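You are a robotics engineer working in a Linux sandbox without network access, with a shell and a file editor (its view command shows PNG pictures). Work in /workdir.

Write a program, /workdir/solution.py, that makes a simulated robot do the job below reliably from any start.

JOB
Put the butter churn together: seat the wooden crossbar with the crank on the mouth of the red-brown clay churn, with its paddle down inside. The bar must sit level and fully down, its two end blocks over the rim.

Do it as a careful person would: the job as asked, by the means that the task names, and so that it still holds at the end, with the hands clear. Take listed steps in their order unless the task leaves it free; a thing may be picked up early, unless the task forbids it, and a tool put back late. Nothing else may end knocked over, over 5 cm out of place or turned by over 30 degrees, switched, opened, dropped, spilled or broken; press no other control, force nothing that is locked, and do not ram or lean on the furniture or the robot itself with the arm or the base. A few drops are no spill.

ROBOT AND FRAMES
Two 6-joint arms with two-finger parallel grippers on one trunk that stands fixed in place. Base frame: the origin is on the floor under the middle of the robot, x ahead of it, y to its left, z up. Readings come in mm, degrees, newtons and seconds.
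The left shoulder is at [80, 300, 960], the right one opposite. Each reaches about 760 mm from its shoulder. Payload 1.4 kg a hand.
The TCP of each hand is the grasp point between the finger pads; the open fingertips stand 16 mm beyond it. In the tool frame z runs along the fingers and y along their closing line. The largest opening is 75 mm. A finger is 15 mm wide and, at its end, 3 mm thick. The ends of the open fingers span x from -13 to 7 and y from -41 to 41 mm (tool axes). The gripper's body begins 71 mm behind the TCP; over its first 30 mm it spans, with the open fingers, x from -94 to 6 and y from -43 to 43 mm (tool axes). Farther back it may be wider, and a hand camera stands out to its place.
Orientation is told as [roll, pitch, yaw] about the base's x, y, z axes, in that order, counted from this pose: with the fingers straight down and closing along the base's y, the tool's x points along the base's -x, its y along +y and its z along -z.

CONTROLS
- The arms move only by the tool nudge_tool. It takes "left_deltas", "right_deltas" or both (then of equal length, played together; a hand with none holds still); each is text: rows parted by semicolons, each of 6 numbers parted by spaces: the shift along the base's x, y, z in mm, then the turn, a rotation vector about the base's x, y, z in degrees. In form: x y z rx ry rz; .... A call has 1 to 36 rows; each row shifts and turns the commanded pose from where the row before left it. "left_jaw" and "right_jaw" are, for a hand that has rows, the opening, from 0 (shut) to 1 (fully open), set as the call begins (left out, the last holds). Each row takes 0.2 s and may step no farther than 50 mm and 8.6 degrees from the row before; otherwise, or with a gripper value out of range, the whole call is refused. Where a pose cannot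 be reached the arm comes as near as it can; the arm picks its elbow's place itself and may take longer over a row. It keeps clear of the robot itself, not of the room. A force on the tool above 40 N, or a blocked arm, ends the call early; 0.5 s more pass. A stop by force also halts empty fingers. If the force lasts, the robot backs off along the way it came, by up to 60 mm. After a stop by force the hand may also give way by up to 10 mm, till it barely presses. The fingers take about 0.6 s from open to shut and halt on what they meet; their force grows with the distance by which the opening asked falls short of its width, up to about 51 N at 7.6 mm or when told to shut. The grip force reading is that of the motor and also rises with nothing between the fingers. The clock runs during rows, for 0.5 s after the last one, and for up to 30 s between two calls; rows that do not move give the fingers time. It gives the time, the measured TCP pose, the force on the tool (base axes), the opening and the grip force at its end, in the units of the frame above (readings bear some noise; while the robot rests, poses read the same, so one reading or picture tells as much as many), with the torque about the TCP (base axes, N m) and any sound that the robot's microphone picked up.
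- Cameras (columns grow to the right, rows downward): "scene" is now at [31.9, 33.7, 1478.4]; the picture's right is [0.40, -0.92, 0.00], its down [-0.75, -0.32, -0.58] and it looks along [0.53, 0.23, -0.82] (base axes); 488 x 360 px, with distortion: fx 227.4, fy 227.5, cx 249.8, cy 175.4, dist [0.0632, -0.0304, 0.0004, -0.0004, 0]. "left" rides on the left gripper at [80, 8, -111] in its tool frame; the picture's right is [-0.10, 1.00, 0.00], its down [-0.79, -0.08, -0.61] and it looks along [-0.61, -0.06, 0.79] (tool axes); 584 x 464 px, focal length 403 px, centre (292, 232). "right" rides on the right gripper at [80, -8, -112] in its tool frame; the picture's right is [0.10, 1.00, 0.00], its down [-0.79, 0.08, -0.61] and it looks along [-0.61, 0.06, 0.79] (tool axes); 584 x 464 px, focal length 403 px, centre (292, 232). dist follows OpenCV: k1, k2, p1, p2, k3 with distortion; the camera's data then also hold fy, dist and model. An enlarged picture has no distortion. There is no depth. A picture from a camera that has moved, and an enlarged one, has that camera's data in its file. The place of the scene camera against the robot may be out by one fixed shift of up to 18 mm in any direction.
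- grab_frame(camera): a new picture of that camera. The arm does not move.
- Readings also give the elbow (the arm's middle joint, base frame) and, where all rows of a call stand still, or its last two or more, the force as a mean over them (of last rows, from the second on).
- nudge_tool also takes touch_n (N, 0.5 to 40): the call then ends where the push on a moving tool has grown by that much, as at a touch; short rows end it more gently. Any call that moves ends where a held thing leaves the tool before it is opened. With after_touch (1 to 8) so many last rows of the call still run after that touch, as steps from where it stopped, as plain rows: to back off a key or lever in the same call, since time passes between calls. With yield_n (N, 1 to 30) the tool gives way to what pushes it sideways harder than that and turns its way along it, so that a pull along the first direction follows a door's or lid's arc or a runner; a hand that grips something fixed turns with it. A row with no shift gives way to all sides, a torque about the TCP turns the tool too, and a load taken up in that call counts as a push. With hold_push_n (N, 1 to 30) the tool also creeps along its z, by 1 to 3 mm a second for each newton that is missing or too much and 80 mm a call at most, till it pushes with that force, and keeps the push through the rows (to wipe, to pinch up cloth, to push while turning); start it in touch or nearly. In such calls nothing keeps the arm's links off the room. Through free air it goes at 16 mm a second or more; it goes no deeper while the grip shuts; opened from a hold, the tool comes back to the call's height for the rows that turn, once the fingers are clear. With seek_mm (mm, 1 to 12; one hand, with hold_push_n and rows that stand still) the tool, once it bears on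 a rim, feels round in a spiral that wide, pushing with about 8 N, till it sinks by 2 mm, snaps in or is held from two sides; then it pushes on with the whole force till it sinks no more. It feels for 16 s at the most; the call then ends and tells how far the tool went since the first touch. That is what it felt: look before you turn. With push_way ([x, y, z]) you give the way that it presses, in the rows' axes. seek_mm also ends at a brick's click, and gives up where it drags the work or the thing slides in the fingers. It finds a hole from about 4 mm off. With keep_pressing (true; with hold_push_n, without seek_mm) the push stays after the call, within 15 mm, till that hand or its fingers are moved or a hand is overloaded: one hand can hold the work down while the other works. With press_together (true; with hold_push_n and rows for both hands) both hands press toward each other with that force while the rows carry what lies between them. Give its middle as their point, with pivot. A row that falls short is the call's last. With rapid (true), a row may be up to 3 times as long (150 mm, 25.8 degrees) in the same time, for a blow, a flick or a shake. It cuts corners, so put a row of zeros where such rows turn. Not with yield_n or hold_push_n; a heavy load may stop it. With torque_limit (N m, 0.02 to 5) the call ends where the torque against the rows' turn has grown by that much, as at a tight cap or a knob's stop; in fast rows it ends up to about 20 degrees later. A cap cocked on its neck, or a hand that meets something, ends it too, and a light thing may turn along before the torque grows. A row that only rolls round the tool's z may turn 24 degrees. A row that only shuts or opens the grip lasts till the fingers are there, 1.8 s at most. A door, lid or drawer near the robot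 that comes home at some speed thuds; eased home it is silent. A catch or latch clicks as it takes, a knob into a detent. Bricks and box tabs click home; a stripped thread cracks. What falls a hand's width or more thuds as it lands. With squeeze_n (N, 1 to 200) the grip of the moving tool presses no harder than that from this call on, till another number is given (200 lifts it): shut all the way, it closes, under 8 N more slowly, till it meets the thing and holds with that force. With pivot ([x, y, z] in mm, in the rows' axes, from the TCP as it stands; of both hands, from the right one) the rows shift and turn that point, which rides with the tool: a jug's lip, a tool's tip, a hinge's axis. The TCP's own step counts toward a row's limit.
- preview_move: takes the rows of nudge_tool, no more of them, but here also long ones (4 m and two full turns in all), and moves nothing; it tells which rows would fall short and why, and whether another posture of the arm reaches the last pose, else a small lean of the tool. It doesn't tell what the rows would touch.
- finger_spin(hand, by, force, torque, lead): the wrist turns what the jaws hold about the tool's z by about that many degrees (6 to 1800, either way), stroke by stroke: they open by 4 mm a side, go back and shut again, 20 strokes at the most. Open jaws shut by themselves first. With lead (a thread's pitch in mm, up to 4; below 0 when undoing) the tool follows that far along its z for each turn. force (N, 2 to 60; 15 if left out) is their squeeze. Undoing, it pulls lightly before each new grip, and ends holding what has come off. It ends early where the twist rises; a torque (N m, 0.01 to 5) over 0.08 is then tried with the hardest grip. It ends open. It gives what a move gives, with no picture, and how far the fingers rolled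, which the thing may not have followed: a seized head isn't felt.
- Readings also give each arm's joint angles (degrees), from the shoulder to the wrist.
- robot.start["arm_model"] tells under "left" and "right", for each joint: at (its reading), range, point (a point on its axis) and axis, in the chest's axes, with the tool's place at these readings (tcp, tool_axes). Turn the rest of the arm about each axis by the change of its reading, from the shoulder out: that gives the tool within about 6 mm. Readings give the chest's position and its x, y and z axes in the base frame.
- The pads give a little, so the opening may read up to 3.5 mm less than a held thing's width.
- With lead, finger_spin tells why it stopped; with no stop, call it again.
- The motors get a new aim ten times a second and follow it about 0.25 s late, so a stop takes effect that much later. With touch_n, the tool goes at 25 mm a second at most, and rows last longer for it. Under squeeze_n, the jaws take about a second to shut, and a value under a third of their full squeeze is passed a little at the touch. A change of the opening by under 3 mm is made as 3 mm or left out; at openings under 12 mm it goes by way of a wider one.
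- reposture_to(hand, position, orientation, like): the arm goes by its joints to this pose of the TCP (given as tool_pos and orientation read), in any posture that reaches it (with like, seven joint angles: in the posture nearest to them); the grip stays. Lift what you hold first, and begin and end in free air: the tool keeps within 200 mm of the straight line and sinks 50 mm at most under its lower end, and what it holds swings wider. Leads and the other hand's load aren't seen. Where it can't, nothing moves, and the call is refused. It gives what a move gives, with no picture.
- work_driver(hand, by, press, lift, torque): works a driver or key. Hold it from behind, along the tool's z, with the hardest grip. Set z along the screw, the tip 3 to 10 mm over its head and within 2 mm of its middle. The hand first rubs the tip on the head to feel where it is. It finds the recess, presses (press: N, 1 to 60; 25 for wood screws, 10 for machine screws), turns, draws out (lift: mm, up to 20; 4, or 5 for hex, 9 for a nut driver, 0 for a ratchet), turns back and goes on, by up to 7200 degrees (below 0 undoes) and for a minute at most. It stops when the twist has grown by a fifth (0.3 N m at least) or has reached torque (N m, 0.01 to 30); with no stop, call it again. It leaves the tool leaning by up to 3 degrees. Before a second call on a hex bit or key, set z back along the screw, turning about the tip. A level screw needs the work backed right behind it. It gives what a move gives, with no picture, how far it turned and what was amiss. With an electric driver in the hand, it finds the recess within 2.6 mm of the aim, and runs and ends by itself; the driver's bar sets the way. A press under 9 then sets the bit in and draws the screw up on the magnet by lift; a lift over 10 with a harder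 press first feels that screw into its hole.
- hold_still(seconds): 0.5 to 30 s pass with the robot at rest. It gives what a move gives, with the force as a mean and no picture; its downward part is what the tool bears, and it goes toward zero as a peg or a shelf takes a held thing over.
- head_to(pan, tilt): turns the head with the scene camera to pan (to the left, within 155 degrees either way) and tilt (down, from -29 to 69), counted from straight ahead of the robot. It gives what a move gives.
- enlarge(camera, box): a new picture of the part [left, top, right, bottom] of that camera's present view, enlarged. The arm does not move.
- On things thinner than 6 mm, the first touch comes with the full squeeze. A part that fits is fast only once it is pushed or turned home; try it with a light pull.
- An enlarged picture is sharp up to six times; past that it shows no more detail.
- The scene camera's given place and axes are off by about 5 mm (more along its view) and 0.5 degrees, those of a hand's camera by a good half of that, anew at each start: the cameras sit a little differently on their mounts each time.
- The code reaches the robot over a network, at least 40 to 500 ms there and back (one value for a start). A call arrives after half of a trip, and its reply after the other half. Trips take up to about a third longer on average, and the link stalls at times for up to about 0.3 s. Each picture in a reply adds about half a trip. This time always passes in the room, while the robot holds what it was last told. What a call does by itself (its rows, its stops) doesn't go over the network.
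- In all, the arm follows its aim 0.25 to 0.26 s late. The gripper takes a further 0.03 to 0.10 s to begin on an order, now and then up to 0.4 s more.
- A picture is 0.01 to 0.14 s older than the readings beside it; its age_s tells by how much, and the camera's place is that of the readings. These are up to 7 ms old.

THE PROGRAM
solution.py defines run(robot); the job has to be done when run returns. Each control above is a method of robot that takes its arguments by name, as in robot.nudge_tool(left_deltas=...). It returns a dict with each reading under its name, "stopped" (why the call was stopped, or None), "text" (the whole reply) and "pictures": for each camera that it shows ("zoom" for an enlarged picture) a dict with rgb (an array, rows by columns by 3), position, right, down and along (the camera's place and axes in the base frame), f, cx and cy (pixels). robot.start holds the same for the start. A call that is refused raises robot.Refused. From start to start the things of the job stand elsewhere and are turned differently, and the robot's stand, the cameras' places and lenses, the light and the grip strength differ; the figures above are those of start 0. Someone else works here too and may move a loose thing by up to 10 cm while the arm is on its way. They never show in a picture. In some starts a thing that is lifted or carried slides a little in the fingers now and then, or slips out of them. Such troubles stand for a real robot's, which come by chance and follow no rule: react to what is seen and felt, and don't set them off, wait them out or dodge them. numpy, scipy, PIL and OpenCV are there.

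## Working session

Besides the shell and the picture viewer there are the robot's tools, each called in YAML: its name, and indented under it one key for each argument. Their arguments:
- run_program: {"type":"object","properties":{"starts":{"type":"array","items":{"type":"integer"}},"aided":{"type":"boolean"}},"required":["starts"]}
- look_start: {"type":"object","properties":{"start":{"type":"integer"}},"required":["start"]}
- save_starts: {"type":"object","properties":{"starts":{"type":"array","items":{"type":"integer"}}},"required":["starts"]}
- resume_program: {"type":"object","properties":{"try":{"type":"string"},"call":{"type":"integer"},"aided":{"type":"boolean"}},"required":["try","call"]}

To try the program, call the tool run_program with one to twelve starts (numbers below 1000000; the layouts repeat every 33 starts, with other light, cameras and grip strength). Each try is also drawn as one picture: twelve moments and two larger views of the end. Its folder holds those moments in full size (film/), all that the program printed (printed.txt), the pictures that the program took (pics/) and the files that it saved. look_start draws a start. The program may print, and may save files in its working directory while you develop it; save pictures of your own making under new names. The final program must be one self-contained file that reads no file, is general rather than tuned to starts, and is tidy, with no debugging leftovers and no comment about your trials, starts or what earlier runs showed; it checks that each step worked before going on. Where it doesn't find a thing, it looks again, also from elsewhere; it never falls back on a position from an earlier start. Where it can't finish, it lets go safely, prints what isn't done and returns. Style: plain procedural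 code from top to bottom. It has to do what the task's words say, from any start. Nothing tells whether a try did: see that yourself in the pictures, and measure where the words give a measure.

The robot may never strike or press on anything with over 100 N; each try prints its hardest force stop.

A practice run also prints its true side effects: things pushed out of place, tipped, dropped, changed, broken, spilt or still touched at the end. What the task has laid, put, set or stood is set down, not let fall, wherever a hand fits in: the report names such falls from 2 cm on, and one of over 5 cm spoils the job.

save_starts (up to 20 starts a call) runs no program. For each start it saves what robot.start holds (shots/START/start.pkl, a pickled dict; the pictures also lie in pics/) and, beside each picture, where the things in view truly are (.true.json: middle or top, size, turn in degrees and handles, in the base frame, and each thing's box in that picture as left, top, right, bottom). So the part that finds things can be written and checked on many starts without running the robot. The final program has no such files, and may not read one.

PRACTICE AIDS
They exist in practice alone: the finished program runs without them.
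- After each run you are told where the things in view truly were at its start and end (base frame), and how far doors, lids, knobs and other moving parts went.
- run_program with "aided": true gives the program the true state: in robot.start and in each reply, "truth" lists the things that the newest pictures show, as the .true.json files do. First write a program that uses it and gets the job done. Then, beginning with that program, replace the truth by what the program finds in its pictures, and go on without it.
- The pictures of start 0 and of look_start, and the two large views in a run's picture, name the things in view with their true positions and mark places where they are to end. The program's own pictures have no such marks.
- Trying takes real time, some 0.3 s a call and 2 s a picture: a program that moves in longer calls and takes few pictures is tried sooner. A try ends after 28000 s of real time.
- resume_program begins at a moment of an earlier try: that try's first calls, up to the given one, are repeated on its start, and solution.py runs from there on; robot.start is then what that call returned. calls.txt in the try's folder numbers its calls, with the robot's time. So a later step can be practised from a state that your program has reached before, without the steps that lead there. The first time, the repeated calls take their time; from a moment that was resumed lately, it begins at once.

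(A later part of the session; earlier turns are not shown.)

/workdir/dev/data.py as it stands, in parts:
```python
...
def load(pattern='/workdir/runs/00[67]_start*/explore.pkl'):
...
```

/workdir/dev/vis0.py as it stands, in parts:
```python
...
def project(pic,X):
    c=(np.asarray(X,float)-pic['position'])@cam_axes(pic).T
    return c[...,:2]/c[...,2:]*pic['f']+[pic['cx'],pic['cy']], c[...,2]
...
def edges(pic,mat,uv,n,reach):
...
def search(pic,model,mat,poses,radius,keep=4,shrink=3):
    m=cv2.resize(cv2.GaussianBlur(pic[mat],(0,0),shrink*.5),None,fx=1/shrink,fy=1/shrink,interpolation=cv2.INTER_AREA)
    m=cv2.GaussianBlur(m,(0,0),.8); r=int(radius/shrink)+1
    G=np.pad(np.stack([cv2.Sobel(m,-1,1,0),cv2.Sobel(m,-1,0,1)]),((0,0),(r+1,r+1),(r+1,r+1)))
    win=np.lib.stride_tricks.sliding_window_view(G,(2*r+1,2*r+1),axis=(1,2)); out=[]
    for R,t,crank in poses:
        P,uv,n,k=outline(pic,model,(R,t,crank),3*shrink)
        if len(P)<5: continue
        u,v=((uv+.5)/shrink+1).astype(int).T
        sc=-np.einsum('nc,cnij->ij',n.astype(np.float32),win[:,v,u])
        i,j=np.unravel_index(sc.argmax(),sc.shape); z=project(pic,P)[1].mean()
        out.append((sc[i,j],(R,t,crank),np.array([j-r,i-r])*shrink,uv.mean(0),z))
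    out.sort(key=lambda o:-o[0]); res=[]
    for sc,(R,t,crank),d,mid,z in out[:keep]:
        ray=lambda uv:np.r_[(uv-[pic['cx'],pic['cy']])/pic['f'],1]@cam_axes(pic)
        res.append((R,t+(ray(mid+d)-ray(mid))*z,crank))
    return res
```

```bash
cd /workdir; cat > dev/p1_vision.py <<'EOF'
"""Seat the crossbar of the butter churn on the churn's mouth, paddle inside.

Both things are found by matching their outlines to the pictures. A hand takes
the crossbar by its crank handle, guided by its own camera; the scene camera
then guides the bar onto the rim. Lengths are in mm and angles in degrees.
"""
from collections import namedtuple
from types import SimpleNamespace

import cv2
import numpy as np
from scipy.spatial.transform import Rotation

UP = np.array([0.0, 0.0, 1.0])
HANDS = ("left", "right")

Pose = namedtuple("Pose", "axes place crank", defaults=(0.0,))
Part = namedtuple("Part", "corners rounding on_crank colour")
Match = namedtuple("Match", "pose length share")


class Setback(Exception):
    """A step did not work."""


# ------------------------------------------------------------------ geometry

def turn(vector):
    return Rotation.from_rotvec(vector, degrees=True).as_matrix()


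def turn_between(start, end):
    return Rotation.from_matrix(end @ start.T).as_rotvec(degrees=True)


def size(vector):
    return float(np.linalg.norm(vector))


def unit(vector):
    return vector / (size(vector) + 1e-9)


def flat(vector):
    return vector * np.array([1.0, 1.0, 0.0])


def bearing(vector):
    return np.degrees(np.arctan2(vector[1], vector[0]))


def heading(angle):
    return turn(angle * UP)[:, 0]


def tilt(pose):
    return np.degrees(np.arccos(np.clip(pose.axes[2, 2], -1, 1)))


def righting(pose):
    """The shortest turn that stands the pose upright."""
    return turn(unit(np.cross(pose.axes[:, 2], UP)) * tilt(pose))


def tool_axes(roll, pitch, yaw):
    return Rotation.from_euler("xyz", [roll, pitch, yaw], degrees=True).as_matrix() @ np.diag([-1.0, 1.0, -1.0])


def carried(pose, start, end):
    """Where a pose ends that rides along with the motion from start to end."""
    spin = end.axes @ start.axes.T
    return Pose(spin @ pose.axes, end.place + spin @ (pose.place - start.place), pose.crank)


# ------------------------------------------------------------ the two things

def plank(low, high, on_crank=False, colour="wood", rounding=1.0):
    low, high = np.add(low, rounding), np.subtract(high, rounding)
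    corners = [[x, y, z] for x in (low[0], high[0]) for y in (low[1], high[1]) for z in (low[2], high[2])]
    return Part(np.array(corners), rounding, on_crank, colour)


def lathed(x, y, profile, on_crank=False, colour="wood", sides=16):
    angles = np.arange(sides) * 2 * np.pi / sides
    rings = [np.c_[x + r * np.cos(angles), y + r * np.sin(angles), np.full(sides, z)] for r, z in profile]
    return Part(np.vstack(rings), 0.0, on_crank, colour)


# The crossbar's origin is where the shaft meets the bar's underside; x runs along the bar.
FOOT = 140.0
PEG_LENGTH = 21.5
CRANK_RADIUS = 60.3
HANDLE_WIDTH = 22.4
PADDLE_RADIUS = 35.0
BAR_RADIUS = 122.0
PEGS = np.array([[x, y, -PEG_LENGTH] for x in (-95.4, 95.4) for y in (-45.2, 45.2)])
FRAME = [plank([-78, -12, 0], [78, 12, 8]),
         plank([76, -52, 0], [110, 52, 8]),
         plank([-110, -52, 0], [-76, 52, 8])] + [lathed(x, y, [(4.8, z), (4.8, 2)]) for x, y, z in PEGS]
CRANK = [lathed(CRANK_RADIUS, 0, [(HANDLE_WIDTH / 2, 22), (HANDLE_WIDTH / 2, 70)], True),
         lathed(0, 0, [(11, 8), (11, 20)], True, None),
         plank([0, -5, 10], [62, 5, 20], True, None, 4.0)]
PADDLE = [lathed(0, 0, [(5, -FOOT), (5, -5)], True),
          plank([-PADDLE_RADIUS, -3, -FOOT], [PADDLE_RADIUS, 3, -105], True),
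          plank([-3, -PADDLE_RADIUS, -FOOT], [3, PADDLE_RADIUS, -105], True)]
CROSSBAR = FRAME + CRANK + PADDLE

# The churn's origin is the middle of its mouth.
CHURN_HEIGHT = 153.0
RIM_RADIUS = 95.0
CHURN = [lathed(0, 0, [(77.5, -CHURN_HEIGHT), (84.5, -143), (85.7, -28)], colour="glaze", sides=48),
         lathed(0, 0, [(85.7, -28), (RIM_RADIUS, -2.5), (92.7, 0)], colour="glaze", sides=48)]


def crank_axes(bar):
    return bar.axes @ turn(bar.crank * UP)


def handle_point(bar, height=42.0):
    return bar.place + crank_axes(bar) @ [CRANK_RADIUS, 0.0, height]


# ---------------------------------------------------------- outline matching

def ramp(value, zero, one):
    return np.clip((value - zero) / (one - zero), 0, 1)


def with_colours(picture):
    """Adds maps of how much each pixel looks like wood and like clay."""
    rgb = picture["rgb"].astype(np.float32)
    logs = np.log(cv2.GaussianBlur(rgb, (0, 0), 1.0) + 6)
    red, yellow = logs[..., 0] - logs[..., 1], logs[..., 1] - logs[..., 2]
    brick = red - 0.6 * yellow
    wood = ramp(red, 0.07, 0.17) * ramp(brick, 0.36, 0.26) * ramp(yellow - 2 * red, 0.32, 0.17) * ramp(yellow, 0, 0.08)
    clay = ramp(brick, 0.18, 0.30) * ramp(yellow - red, 0.2, 0) * ramp(yellow, 0, 0.1)
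    return dict(picture, wood=wood, clay=clay, glaze=np.maximum(clay, 0.6 * wood),
                smooth=cv2.GaussianBlur(rgb, (0, 0), 0.7),
                axes=np.array([picture["right"], picture["down"], picture["along"]], float),
                middle=np.array([picture["cx"], picture["cy"]], float))


def halved(picture):
    rgb = cv2.resize(picture["rgb"], None, fx=0.5, fy=0.5, interpolation=cv2.INTER_AREA)
    return with_colours(dict(picture, rgb=rgb, f=picture["f"] / 2,
                             cx=picture["cx"] / 2 - 0.25, cy=picture["cy"] / 2 - 0.25))


def project(picture, points):
    local = (points - picture["position"]) @ picture["axes"].T
    return local[..., :2] / local[..., 2:] * picture["f"] + picture["middle"], local[..., 2]


def ray(picture, pixel):
    return np.append((pixel - picture["middle"]) / picture["f"], 1.0) @ picture["axes"]


def sight_normals(picture, pixels, normals):
    """Normals of the planes through the camera and the given edge pieces."""
    return np.c_[normals * picture["f"], -(normals * (pixels - picture["middle"])).sum(1)] @ picture["axes"]


def outline(picture, shape, pose, spacing):
    """Samples of the shape's outline: points, pixels, outward normals, whether on the crank."""
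    turned = crank_axes(pose)
    hulls, samples = [], []
    for index, part in enumerate(shape):
        corners = part.corners @ (turned if part.on_crank else pose.axes).T + pose.place
        pixels, depth = project(picture, corners)
        if depth.min() < 10:
            continue
        tail = cv2.convexHull(pixels.astype(np.float32), returnPoints=False)[:, 0]
        head = np.roll(tail, -1)
        sides = pixels[head] - pixels[tail]
        lengths = np.linalg.norm(sides, axis=1) + 1e-9
        normals = np.c_[sides[:, 1], -sides[:, 0]] / lengths[:, None]
        hulls.append((index, normals, (normals * pixels[tail]).sum(1) + part.rounding * picture["f"] / depth[tail]))
        if part.colour is None:
            continue
        marks = np.r_[0, np.cumsum(lengths)]
        along = np.arange(spacing / 2, min(marks[-1], 4000), spacing)
        side = np.searchsorted(marks, along) - 1
        a, b, share = tail[side], head[side], (along - marks[side]) / lengths[side]
        share = share * depth[a] / (share * depth[a] + (1 - share) * depth[b])
        outward = sight_normals(picture, pixels[a], normals[side])
        outward *= part.rounding / np.linalg.norm(outward, axis=1)[:, None]
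        points = corners[a] + share[:, None] * (corners[b] - corners[a]) + outward
        samples.append((points, normals[side], np.full(len(side), index)))
    if not samples:
        return np.zeros((0, 3)), np.zeros((0, 2)), np.zeros((0, 2)), np.zeros(0, bool)
    points, normals, owner = (np.concatenate(column) for column in zip(*samples))
    pixels = project(picture, points)[0]
    seen = ((pixels > 3) & (pixels < np.array(picture["rgb"].shape[1::-1]) - 4)).all(1)
    for index, hull_normals, offsets in hulls:
        seen &= (owner == index) | (((pixels + 2 * normals) @ hull_normals.T - offsets).max(1) > 0)
    on_crank = np.array([part.on_crank for part in shape])[owner]
    return points[seen], pixels[seen], normals[seen], on_crank[seen]


def nearest_edges(picture, colour, pixels, normals, reach):
    """For each sample: how far out the likeliest edge of that colour lies, and how clear it is."""
    steps = np.arange(-reach - 4, reach + 4.01, 0.5)
    across = np.array([-1.5, 0, 1.5])[:, None] * (normals[:, ::-1] * [-1, 1])[:, None, None]
    grid = pixels[:, None, None] + steps[:, None, None] * normals[:, None, None] + across
    spots = grid.reshape(len(pixels), -1, 2).astype(np.float32)
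    rgb, tint = (cv2.remap(image, spots, None, cv2.INTER_LINEAR, borderMode=cv2.BORDER_REPLICATE)
                 .reshape(grid.shape[:3] + image.shape[2:]).mean(2) for image in (picture["smooth"], picture[colour]))
    jump = np.linalg.norm(rgb[:, 10:-6] - rgb[:, 6:-10], axis=2)
    contrast = jump / ((rgb[:, 10:-6] + rgb[:, 6:-10]).mean(2) / 2 + 25)
    inside = (tint[:, :-16] + tint[:, 2:-14] + tint[:, 4:-12]) / 3
    outside = (tint[:, 16:] + tint[:, 14:-2] + tint[:, 12:-4]) / 3
    clear = ramp(contrast, 0, 0.25) * (0.8 + 0.2 * ramp(contrast, 0, 1)) * ramp(inside, 0, 0.67) * (1 - 0.75 * outside)
    clear = clear[:, 1:-1] * ((jump[:, 1:-1] >= jump[:, :-2]) & (jump[:, 1:-1] > jump[:, 2:]))
    steps = steps[9:-9]
    rows, best = np.arange(len(pixels)), (clear * np.exp(-0.5 * (steps / reach) ** 2)).argmax(1)
    before, peak, after = (jump[rows, best + k] for k in range(3))
    fine = 0.25 * np.clip((after - before) / np.maximum(2 * peak - before - after, 1e-3), -1, 1)
    return steps[best] + fine, clear[rows, best]


def refine(picture, shape, pose, play, reaches=(6, 5, 4, 3, 2, 2), spacing=4):
    """Pulls the outline onto the picture's edges. play: how far tilt, yaw, place and crank may be off."""
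    stiffness = np.diag(1 / np.maximum(np.repeat(play, [2, 1, 3, 1]), 1e-3) ** 2)
    total = np.zeros(7)
    for reach in reaches:
        points, pixels, normals, on_crank = outline(picture, shape, pose, spacing)
        if len(points) < 12:
            return Match(pose, 0.0, 0.0)
        gaps, clear = nearest_edges(picture, shape[0].colour, pixels, normals, reach)
        by_shift = sight_normals(picture, pixels, normals) / project(picture, points)[1][:, None]
        by_turn = np.radians(np.cross(points - pose.place, by_shift))
        slopes = np.c_[by_turn, by_shift, by_turn @ pose.axes[:, 2] * on_crank]
        step = np.zeros(7)
        for width in reach * np.array([1.0, 0.6, 0.4, 0.3]):
            weighted = slopes.T * clear / (1 + ((gaps - slopes @ step) / width) ** 2) ** 2
            step = np.linalg.solve(weighted @ slopes + stiffness, weighted @ gaps - stiffness @ total)
        total += step
        pose = Pose(turn(step[:3]) @ pose.axes, pose.place + step[3:6], pose.crank + step[6])
    hits = ramp(clear, 0, 0.5) * np.exp(-0.5 * ((gaps - slopes @ step) / 0.8) ** 2)
    return Match(pose, hits.sum() * spacing, hits.mean())


def slide(picture, shape, guesses, radius, keep, shrink=3):
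    """Slides each guess across the picture, by up to radius mm; gives those that fit best."""
    tint = cv2.resize(picture[shape[0].colour], None, fx=1 / shrink, fy=1 / shrink, interpolation=cv2.INTER_AREA)
    tint = cv2.GaussianBlur(tint, (0, 0), 0.9)
    distance = np.median([size(guess.place - picture["position"]) for guess in guesses])
    span = int(radius * picture["f"] / distance / shrink) + 1
    slopes = np.stack([cv2.Sobel(tint, -1, 1, 0), cv2.Sobel(tint, -1, 0, 1)])
    slopes = np.pad(slopes, [(0, 0), (span, span + 1), (span, span + 1)])
    windows = np.lib.stride_tricks.sliding_window_view(slopes, (2 * span + 1, 2 * span + 1), axis=(1, 2))
    ranked = []
    for guess in guesses:
        points, pixels, normals, _ = outline(picture, shape, guess, 3 * shrink)
        if len(points) < 5:
            continue
        columns, rows = ((pixels + 0.5) / shrink).astype(int).T
        scores = -np.einsum("nc,cnij->ij", normals.astype(np.float32), windows[:, rows, columns])
        offset = (np.array(np.unravel_index(scores.argmax(), scores.shape))[::-1] - span) * shrink
        shift = offset @ picture["axes"][:2] * project(picture, points)[1].mean() / picture["f"]
        ranked.append((scores.max(), guess._replace(place=guess.place + shift)))
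    return [guess for _, guess in sorted(ranked, key=lambda item: -item[0])[:keep]]


def scattered(pose, count, degrees, millimetres):
    noise = np.random.default_rng(0).normal(size=(count, 2, 3))
    return [pose] + [Pose(turn(spin * degrees) @ pose.axes, pose.place + shift * millimetres, pose.crank)
                     for spin, shift in noise]


def match(picture, shape, guesses, radius, play, keep=4):
    """The best fit of the shape near any of the guesses."""
    coarse = halved(picture)
    starts = slide(picture, shape, guesses, radius, keep) + guesses[:1]
    starts += [refine(coarse, shape, start, play, (6, 5, 4, 3)).pose for start in starts]
    best = max((refine(picture, shape, start, play) for start in starts), key=lambda fit: fit.length)
    return refine(picture, shape, best.pose, play, (3, 2, 2), 2)
EOF
cat > dev/t6.py <<'EOF'
import sys,time; sys.path.insert(0,'/workdir/dev')
from p1_vision import *; from data import load
D=load(); np.set_printoptions(precision=1,suppress=True,linewidth=170)
def tool(st,h): return Pose(tool_axes(*st[h+'_orientation']),np.array(st[h+'_tool_pos']))
for s in range(14):
    prev=None; line=f'{s:2d}'
    for d in D:
        if d['start']!=s or d['cam'] not in HANDS or d['tag'] not in('pre50','pre65','pre','pre35','at'): continue
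        pic=with_colours(d['pic']); b=d['truth']['churn crossbar']; true=Pose(turn([0,0,b['yaw']]),np.array(b['centre'])+[0,0,7.]); t0=time.time()
        if prev is None: m=match(pic,CROSSBAR,scattered(true._replace(place=true.place+[10,-10,8]),60,3,10),80,(8,8,30,3))
        else: m=match(pic,CROSSBAR,scattered(prev,30,1.5,4),18,(3,3,10,1))
        prev=m.pose; line+=f" | {d['tag']} {handle_point(m.pose)-handle_point(true)} {turn_between(true.axes,m.pose.axes)[:2]} {m.length:.0f} {m.share:.2f}" if d['tag']!='pre65' else ''
    print(line,round(time.time()-t0,2))
EOF
python3 dev/t6.py
```

```text
 0 | pre50 [  7.5  -1.8 -16.3] [2.4 5.1] 894 0.72 | pre [  7.    3.7 -13.6] [1.8 5.1] 585 0.81 | pre35 [  8.1   3.1 -11.8] [1.8 4.9] 688 0.73 | at [  8.8   1.6 -10.2] [2.1 4.9] 800 0.64 0.62
 1 | pre50 [ 8.9 -3.2  2.3] [1.5 1.1] 979 0.76 | pre [ 5.2 -2.7  3.9] [1.6 1.5] 790 0.78 | pre35 [ 5.6 -2.2  4.5] [1.6 1.5] 1025 0.76 | at [ 4.7 -3.2  4.8] [1.9 1.4] 919 0.59 0.57
 2 | pre50 [ 0.2  2.7 11.5] [4.3 0.4] 955 0.72 | pre [-4.3  0.7 12.6] [4.2 0.8] 990 0.78 | pre35 [-3.8  0.  12. ] [4.2 0.9] 1127 0.79 | at [-4.3 -0.4 11.1] [4.5 0.8] 1164 0.68 0.49
 3 | pre50 [  6.8  -2.4 -22.6] [1.2 3.2] 909 0.78 | pre [ 12.8  -0.8 -21.1] [1.6 3.4] 626 0.72 | pre35 [ 13.3   0.6 -18.7] [1.5 3.4] 824 0.72 | at [  8.7   3.9 -16.8] [1.8 3.1] 969 0.57 0.58
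 4 | pre50 [-1.8  0.9 -7. ] [-1.4  0.7] 919 0.72 | pre [-0.6  0.7 -8.6] [-1.2  0.7] 920 0.67 | pre35 [-1.   2.  -8.2] [-0.9  0.7] 1136 0.69 | at [-0.2  4.1 -8. ] [-0.8  0.7] 1249 0.64 0.59
 5 | pre50 [-3.9 10.4 34.6] [ 4.4 -4.1] 905 0.65 | pre [-15.8   4.   37.1] [ 4.7 -3.7] 1038 0.73 | pre35 [-17.2   3.1  33.4] [ 5.  -3.6] 1142 0.74 | at [-14.3   2.8  31.7] [ 4.8 -3.4] 1129 0.60 0.56
 6 | pre50 [9.2 8.2 4.4] [ 0.9 -0.3] 806 0.64 | pre [6.3 4.9 9.5] [ 0.7 -0.3] 813 0.68 | pre35 [6.6 4.  9.6] [ 0.8 -0.2] 1019 0.74 | at [6.3 3.7 9.9] [ 1.1 -0.2] 1104 0.68 0.49
 7 | pre50 [ 5.9 -0.8 -8.7] [-2.   0.1] 883 0.70 | pre [ 9.2 -0.8 -9.4] [-1.8  1.1] 508 0.79 | pre35 [ 9.2  0.7 -7.5] [-1.9  0.6] 857 0.77 | at [ 8.   1.2 -5.8] [-1.8  0.6] 942 0.73 0.54
 8 | pre50 [1.1 2.2 8.4] [2.7 0.8] 961 0.73 | pre [-2.1 -0.2  9.8] [2.7 1.4] 972 0.77 | pre35 [-2.1 -0.9  9.7] [2.8 1.3] 1125 0.77 | at [-2.9 -0.5  9.5] [2.8 1.3] 1095 0.68 0.56
 9 | pre50 [-5.7 10.4 13.9] [ 1.2 -2.5] 938 0.67 | pre [-8.2  4.2 15.1] [ 0.5 -2.6] 1122 0.80 | pre35 [-8.5  3.6 14.1] [ 0.5 -2.6] 1169 0.74 | at [-8.6  2.8 12.6] [ 0.8 -2.8] 1192 0.69 0.56
10 | pre50 [-1.6 -1.9  4.7] [-2.6 -0.8] 1007 0.76 | pre [-3.7 -0.6  3.8] [-1.8 -0.9] 1012 0.72 | pre35 [-3.6  1.2  3.2] [-1.8 -0.9] 1101 0.67 | at [-3.   2.3  2.3] [-1.3 -1. ] 1355 0.63 0.55
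11 | pre50 [ 0.7  8.8 17.1] [ 3.5 -0.9] 996 0.72 | pre [-6.3  4.7 19.8] [ 3.8 -0.3] 1039 0.77 | pre35 [-5.8  3.2 18.8] [ 3.9 -0.2] 1176 0.76 | at [-7.1  4.4 16.9] [ 4.2 -0.4] 1191 0.68 0.48
12 | pre50 [ 12.3  -4.3 -13.3] [-2.6  1.3] 914 0.74 | pre [ 17.   -2.5 -13.3] [-2.3  1.9] 628 0.81 | pre35 [ 16.1  -2.5 -11.3] [-2.2  2. ] 733 0.82 | at [15.2 -0.9 -9. ] [-2.1  2. ] 992 0.78 0.42
13 | pre50 [-2.2 -1.   9.9] [-1.3 -1.8] 957 0.72 | pre [-5.8  2.9  9.1] [-1.3 -1.6] 1043 0.73 | pre35 [-5.6  3.   8.4] [-1.4 -1.6] 1095 0.65 | at [-5.5  2.8  7.1] [-0.8 -1.8] 1240 0.58 0.52
```

```bash
cd /workdir && ls -la . dev runs && cat dev/p1_vision.py
```

```text
.:
total 32
drwxr-xr-x  7 agent agent 4096 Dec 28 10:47 .
drwxr-xr-x 22 root  root  4096 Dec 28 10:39 ..
drwxr-xr-x  2 agent agent 4096 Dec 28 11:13 dev
drwxr-xr-x  2 agent agent 4096 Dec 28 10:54 pics
drwxr-xr-x 20 agent agent 4096 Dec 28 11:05 runs
drwxr-xr-x 35 agent agent 4096 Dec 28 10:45 shots
-rw-r--r--  1 agent agent 1995 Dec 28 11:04 solution.py
drwxr-xr-x  3 agent agent 4096 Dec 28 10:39 start0

dev:
total 100120
drwxr-xr-x 2 agent agent      4096 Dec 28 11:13 .
drwxr-xr-x 7 agent agent      4096 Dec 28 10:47 ..
-rw-r--r-- 1 agent agent       943 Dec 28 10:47 base.py
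-rw-r--r-- 1 agent agent       493 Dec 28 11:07 data.py
-rw-r--r-- 1 agent agent 102431902 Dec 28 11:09 fits.pkl
-rw-r--r-- 1 agent agent      1696 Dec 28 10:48 kin.py
-rw-r--r-- 1 agent agent     12944 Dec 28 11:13 p1_vision.py
-rw-r--r-- 1 agent agent      4563 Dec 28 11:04 proto_aided.py
-rw-r--r-- 1 agent agent       888 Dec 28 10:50 reach.py
-rw-r--r-- 1 agent agent       340 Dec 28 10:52 reach2.py
-rw-r--r-- 1 agent agent       571 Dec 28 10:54 sheet.py
-rw-r--r-- 1 agent agent       648 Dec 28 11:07 t1.py
-rw-r--r-- 1 agent agent       999 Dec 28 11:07 t2.py
-rw-r--r-- 1 agent agent      1292 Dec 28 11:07 t3.py
-rw-r--r-- 1 agent agent      2541 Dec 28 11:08 t4.py
-rw-r--r-- 1 agent agent      1636 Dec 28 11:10 t5.py
-rw-r--r-- 1 agent agent      1011 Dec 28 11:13 t6.py
-rw-r--r-- 1 agent agent      7142 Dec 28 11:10 vis0.py

runs:
total 80
drwxr-xr-x 20 agent agent 4096 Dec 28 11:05 .
drwxr-xr-x  7 agent agent 4096 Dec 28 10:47 ..
drwxr-xr-x  3 agent agent 4096 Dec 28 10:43 002_start1
drwxr-xr-x  4 agent agent 4096 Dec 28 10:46 004_start0
drwxr-xr-x  4 agent agent 4096 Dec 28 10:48 005_start0
drwxr-xr-x  4 agent agent 4096 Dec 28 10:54 006_start0
drwxr-xr-x  4 agent agent 4096 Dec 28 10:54 006_start1
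drwxr-xr-x  4 agent agent 4096 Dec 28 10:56 007_start10
drwxr-xr-x  4 agent agent 4096 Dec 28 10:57 007_start11
drwxr-xr-x  4 agent agent 4096 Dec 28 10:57 007_start12
drwxr-xr-x  4 agent agent 4096 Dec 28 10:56 007_start13
drwxr-xr-x  4 agent agent 4096 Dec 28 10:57 007_start2
drwxr-xr-x  4 agent agent 4096 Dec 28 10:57 007_start3
drwxr-xr-x  4 agent agent 4096 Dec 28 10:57 007_start4
drwxr-xr-x  4 agent agent 4096 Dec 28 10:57 007_start5
drwxr-xr-x  4 agent agent 4096 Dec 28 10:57 007_start6
drwxr-xr-x  4 agent agent 4096 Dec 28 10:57 007_start7
drwxr-xr-x  4 agent agent 4096 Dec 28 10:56 007_start8
drwxr-xr-x  4 agent agent 4096 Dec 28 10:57 007_start9
drwxr-xr-x  4 agent agent 4096 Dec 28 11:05 008_start0
"""Seat the crossbar of the butter churn on the churn's mouth, paddle inside.

Both things are found by matching their outlines to the pictures. A hand takes
the crossbar by its crank handle, guided by its own camera; the scene camera
then guides the bar onto the rim. Lengths are in mm and angles in degrees.
"""
from collections import namedtuple
from types import SimpleNamespace

import cv2
import numpy as np
from scipy.spatial.transform import Rotation

UP = np.array([0.0, 0.0, 1.0])
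HANDS = ("left", "right")

Pose = namedtuple("Pose", "axes place crank", defaults=(0.0,))
Part = namedtuple("Part", "corners rounding on_crank colour")
Match = namedtuple("Match", "pose length share")


class Setback(Exception):
    """A step did not work."""


# ------------------------------------------------------------------ geometry

def turn(vector):
    return Rotation.from_rotvec(vector, degrees=True).as_matrix()


def turn_between(start, end):
    return Rotation.from_matrix(end @ start.T).as_rotvec(degrees=True)


def size(vector):
    return float(np.linalg.norm(vector))


def unit(vector):
    return vector / (size(vector) + 1e-9)


def flat(vector):
    return vector * np.array([1.0, 1.0, 0.0])


def bearing(vector):
    return np.degrees(np.arctan2(vector[1], vector[0]))


def heading(angle):
    return turn(angle * UP)[:, 0]


def tilt(pose):
    return np.degrees(np.arccos(np.clip(pose.axes[2, 2], -1, 1)))


def righting(pose):
    """The shortest turn that stands the pose upright."""
    return turn(unit(np.cross(pose.axes[:, 2], UP)) * tilt(pose))


def tool_axes(roll, pitch, yaw):
    return Rotation.from_euler("xyz", [roll, pitch, yaw], degrees=True).as_matrix() @ np.diag([-1.0, 1.0, -1.0])


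def carried(pose, start, end):
    """Where a pose ends that rides along with the motion from start to end."""
    spin = end.axes @ start.axes.T
    return Pose(spin @ pose.axes, end.place + spin @ (pose.place - start.place), pose.crank)


# ------------------------------------------------------------ the two things

def plank(low, high, on_crank=False, colour="wood", rounding=1.0):
    low, high = np.add(low, rounding), np.subtract(high, rounding)
    corners = [[x, y, z] for x in (low[0], high[0]) for y in (low[1], high[1]) for z in (low[2], high[2])]
    return Part(np.array(corners), rounding, on_crank, colour)


def lathed(x, y, profile, on_crank=False, colour="wood", sides=16):
    angles = np.arange(sides) * 2 * np.pi / sides
    rings = [np.c_[x + r * np.cos(angles), y + r * np.sin(angles), np.full(sides, z)] for r, z in profile]
    return Part(np.vstack(rings), 0.0, on_crank, colour)


# The crossbar's origin is where the shaft meets the bar's underside; x runs along the bar.
FOOT = 140.0
PEG_LENGTH = 21.5
CRANK_RADIUS = 60.3
HANDLE_WIDTH = 22.4
PADDLE_RADIUS = 35.0
BAR_RADIUS = 122.0
PEGS = np.array([[x, y, -PEG_LENGTH] for x in (-95.4, 95.4) for y in (-45.2, 45.2)])
FRAME = [plank([-78, -12, 0], [78, 12, 8]),
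         plank([76, -52, 0], [110, 52, 8]),
         plank([-110, -52, 0], [-76, 52, 8])] + [lathed(x, y, [(4.8, z), (4.8, 2)]) for x, y, z in PEGS]
CRANK = [lathed(CRANK_RADIUS, 0, [(HANDLE_WIDTH / 2, 22), (HANDLE_WIDTH / 2, 70)], True),
         lathed(0, 0, [(11, 8), (11, 20)], True, None),
         plank([0, -5, 10], [62, 5, 20], True, None, 4.0)]
PADDLE = [lathed(0, 0, [(5, -FOOT), (5, -5)], True),
          plank([-PADDLE_RADIUS, -3, -FOOT], [PADDLE_RADIUS, 3, -105], True),
          plank([-3, -PADDLE_RADIUS, -FOOT], [3, PADDLE_RADIUS, -105], True)]
CROSSBAR = FRAME + CRANK + PADDLE

# The churn's origin is the middle of its mouth.
CHURN_HEIGHT = 153.0
RIM_RADIUS = 95.0
CHURN = [lathed(0, 0, [(77.5, -CHURN_HEIGHT), (84.5, -143), (85.7, -28)], colour="glaze", sides=48),
         lathed(0, 0, [(85.7, -28), (RIM_RADIUS, -2.5), (92.7, 0)], colour="glaze", sides=48)]


def crank_axes(bar):
    return bar.axes @ turn(bar.crank * UP)


def handle_point(bar, height=42.0):
    return bar.place + crank_axes(bar) @ [CRANK_RADIUS, 0.0, height]


# ---------------------------------------------------------- outline matching

def ramp(value, zero, one):
    return np.clip((value - zero) / (one - zero), 0, 1)


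def with_colours(picture):
    """Adds maps of how much each pixel looks like wood and like clay."""
    rgb = picture["rgb"].astype(np.float32)
    logs = np.log(cv2.GaussianBlur(rgb, (0, 0), 1.0) + 6)
    red, yellow = logs[..., 0] - logs[..., 1], logs[..., 1] - logs[..., 2]
    brick = red - 0.6 * yellow
    wood = ramp(red, 0.07, 0.17) * ramp(brick, 0.36, 0.26) * ramp(yellow - 2 * red, 0.32, 0.17) * ramp(yellow, 0, 0.08)
    clay = ramp(brick, 0.18, 0.30) * ramp(yellow - red, 0.2, 0) * ramp(yellow, 0, 0.1)
    return dict(picture, wood=wood, clay=clay, glaze=np.maximum(clay, 0.6 * wood),
                smooth=cv2.GaussianBlur(rgb, (0, 0), 0.7),
                axes=np.array([picture["right"], picture["down"], picture["along"]], float),
                middle=np.array([picture["cx"], picture["cy"]], float))


def halved(picture):
    rgb = cv2.resize(picture["rgb"], None, fx=0.5, fy=0.5, interpolation=cv2.INTER_AREA)
    return with_colours(dict(picture, rgb=rgb, f=picture["f"] / 2,
                             cx=picture["cx"] / 2 - 0.25, cy=picture["cy"] / 2 - 0.25))


def project(picture, points):
    local = (points - picture["position"]) @ picture["axes"].T
    return local[..., :2] / local[..., 2:] * picture["f"] + picture["middle"], local[..., 2]


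def ray(picture, pixel):
    return np.append((pixel - picture["middle"]) / picture["f"], 1.0) @ picture["axes"]


def sight_normals(picture, pixels, normals):
    """Normals of the planes through the camera and the given edge pieces."""
    return np.c_[normals * picture["f"], -(normals * (pixels - picture["middle"])).sum(1)] @ picture["axes"]


def outline(picture, shape, pose, spacing):
    """Samples of the shape's outline: points, pixels, outward normals, whether on the crank."""
    turned = crank_axes(pose)
    hulls, samples = [], []
    for index, part in enumerate(shape):
        corners = part.corners @ (turned if part.on_crank else pose.axes).T + pose.place
        pixels, depth = project(picture, corners)
        if depth.min() < 10:
            continue
        tail = cv2.convexHull(pixels.astype(np.float32), returnPoints=False)[:, 0]
        head = np.roll(tail, -1)
        sides = pixels[head] - pixels[tail]
        lengths = np.linalg.norm(sides, axis=1) + 1e-9
        normals = np.c_[sides[:, 1], -sides[:, 0]] / lengths[:, None]
        hulls.append((index, normals, (normals * pixels[tail]).sum(1) + part.rounding * picture["f"] / depth[tail]))
        if part.colour is None:
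            continue
        marks = np.r_[0, np.cumsum(lengths)]
        along = np.arange(spacing / 2, min(marks[-1], 4000), spacing)
        side = np.searchsorted(marks, along) - 1
        a, b, share = tail[side], head[side], (along - marks[side]) / lengths[side]
        share = share * depth[a] / (share * depth[a] + (1 - share) * depth[b])
        outward = sight_normals(picture, pixels[a], normals[side])
        outward *= part.rounding / np.linalg.norm(outward, axis=1)[:, None]
        points = corners[a] + share[:, None] * (corners[b] - corners[a]) + outward
        samples.append((points, normals[side], np.full(len(side), index)))
    if not samples:
        return np.zeros((0, 3)), np.zeros((0, 2)), np.zeros((0, 2)), np.zeros(0, bool)
    points, normals, owner = (np.concatenate(column) for column in zip(*samples))
    pixels = project(picture, points)[0]
    seen = ((pixels > 3) & (pixels < np.array(picture["rgb"].shape[1::-1]) - 4)).all(1)
    for index, hull_normals, offsets in hulls:
        seen &= (owner == index) | (((pixels + 2 * normals) @ hull_normals.T - offsets).max(1) > 0)
    on_crank = np.array([part.on_crank for part in shape])[owner]
    return points[seen], pixels[seen], normals[seen], on_crank[seen]


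def nearest_edges(picture, colour, pixels, normals, reach):
    """For each sample: how far out the likeliest edge of that colour lies, and how clear it is."""
    steps = np.arange(-reach - 4, reach + 4.01, 0.5)
    across = np.array([-1.5, 0, 1.5])[:, None] * (normals[:, ::-1] * [-1, 1])[:, None, None]
    grid = pixels[:, None, None] + steps[:, None, None] * normals[:, None, None] + across
    spots = grid.reshape(len(pixels), -1, 2).astype(np.float32)
    rgb, tint = (cv2.remap(image, spots, None, cv2.INTER_LINEAR, borderMode=cv2.BORDER_REPLICATE)
                 .reshape(grid.shape[:3] + image.shape[2:]).mean(2) for image in (picture["smooth"], picture[colour]))
    jump = np.linalg.norm(rgb[:, 10:-6] - rgb[:, 6:-10], axis=2)
    contrast = jump / ((rgb[:, 10:-6] + rgb[:, 6:-10]).mean(2) / 2 + 25)
    inside = (tint[:, :-16] + tint[:, 2:-14] + tint[:, 4:-12]) / 3
    outside = (tint[:, 16:] + tint[:, 14:-2] + tint[:, 12:-4]) / 3
    clear = ramp(contrast, 0, 0.25) * (0.8 + 0.2 * ramp(contrast, 0, 1)) * ramp(inside, 0, 0.67) * (1 - 0.75 * outside)
    clear = clear[:, 1:-1] * ((jump[:, 1:-1] >= jump[:, :-2]) & (jump[:, 1:-1] > jump[:, 2:]))
    steps = steps[9:-9]
    rows, best = np.arange(len(pixels)), (clear * np.exp(-0.5 * (steps / reach) ** 2)).argmax(1)
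    before, peak, after = (jump[rows, best + k] for k in range(3))
    fine = 0.25 * np.clip((after - before) / np.maximum(2 * peak - before - after, 1e-3), -1, 1)
    return steps[best] + fine, clear[rows, best]


def refine(picture, shape, pose, play, reaches=(6, 5, 4, 3, 2, 2), spacing=4):
    """Pulls the outline onto the picture's edges. play: how far tilt, yaw, place and crank may be off."""
    stiffness = np.diag(1 / np.maximum(np.repeat(play, [2, 1, 3, 1]), 1e-3) ** 2)
    total = np.zeros(7)
    for reach in reaches:
        points, pixels, normals, on_crank = outline(picture, shape, pose, spacing)
        if len(points) < 12:
            return Match(pose, 0.0, 0.0)
        gaps, clear = nearest_edges(picture, shape[0].colour, pixels, normals, reach)
        by_shift = sight_normals(picture, pixels, normals) / project(picture, points)[1][:, None]
        by_turn = np.radians(np.cross(points - pose.place, by_shift))
        slopes = np.c_[by_turn, by_shift, by_turn @ pose.axes[:, 2] * on_crank]
        step = np.zeros(7)
        for width in reach * np.array([1.0, 0.6, 0.4, 0.3]):
            weighted = slopes.T * clear / (1 + ((gaps - slopes @ step) / width) ** 2) ** 2
            step = np.linalg.solve(weighted @ slopes + stiffness, weighted @ gaps - stiffness @ total)
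        total += step
        pose = Pose(turn(step[:3]) @ pose.axes, pose.place + step[3:6], pose.crank + step[6])
    hits = ramp(clear, 0, 0.5) * np.exp(-0.5 * ((gaps - slopes @ step) / 0.8) ** 2)
    return Match(pose, hits.sum() * spacing, hits.mean())


def slide(picture, shape, guesses, radius, keep, shrink=3):
    """Slides each guess across the picture, by up to radius mm; gives those that fit best."""
    tint = cv2.resize(picture[shape[0].colour], None, fx=1 / shrink, fy=1 / shrink, interpolation=cv2.INTER_AREA)
    tint = cv2.GaussianBlur(tint, (0, 0), 0.9)
    distance = np.median([size(guess.place - picture["position"]) for guess in guesses])
    span = int(radius * picture["f"] / distance / shrink) + 1
    slopes = np.stack([cv2.Sobel(tint, -1, 1, 0), cv2.Sobel(tint, -1, 0, 1)])
    slopes = np.pad(slopes, [(0, 0), (span, span + 1), (span, span + 1)])
    windows = np.lib.stride_tricks.sliding_window_view(slopes, (2 * span + 1, 2 * span + 1), axis=(1, 2))
    ranked = []
    for guess in guesses:
        points, pixels, normals, _ = outline(picture, shape, guess, 3 * shrink)
        if len(points) < 5:
            continue
        columns, rows = ((pixels + 0.5) / shrink).astype(int).T
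        scores = -np.einsum("nc,cnij->ij", normals.astype(np.float32), windows[:, rows, columns])
        offset = (np.array(np.unravel_index(scores.argmax(), scores.shape))[::-1] - span) * shrink
        shift = offset @ picture["axes"][:2] * project(picture, points)[1].mean() / picture["f"]
        ranked.append((scores.max(), guess._replace(place=guess.place + shift)))
    return [guess for _, guess in sorted(ranked, key=lambda item: -item[0])[:keep]]


def scattered(pose, count, degrees, millimetres):
    noise = np.random.default_rng(0).normal(size=(count, 2, 3))
    return [pose] + [Pose(turn(spin * degrees) @ pose.axes, pose.place + shift * millimetres, pose.crank)
                     for spin, shift in noise]


def match(picture, shape, guesses, radius, play, keep=4):
    """The best fit of the shape near any of the guesses."""
    coarse = halved(picture)
    starts = slide(picture, shape, guesses, radius, keep) + guesses[:1]
    starts += [refine(coarse, shape, start, play, (6, 5, 4, 3)).pose for start in starts]
    best = max((refine(picture, shape, start, play) for start in starts), key=lambda fit: fit.length)
    return refine(picture, shape, best.pose, play, (3, 2, 2), 2)
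```

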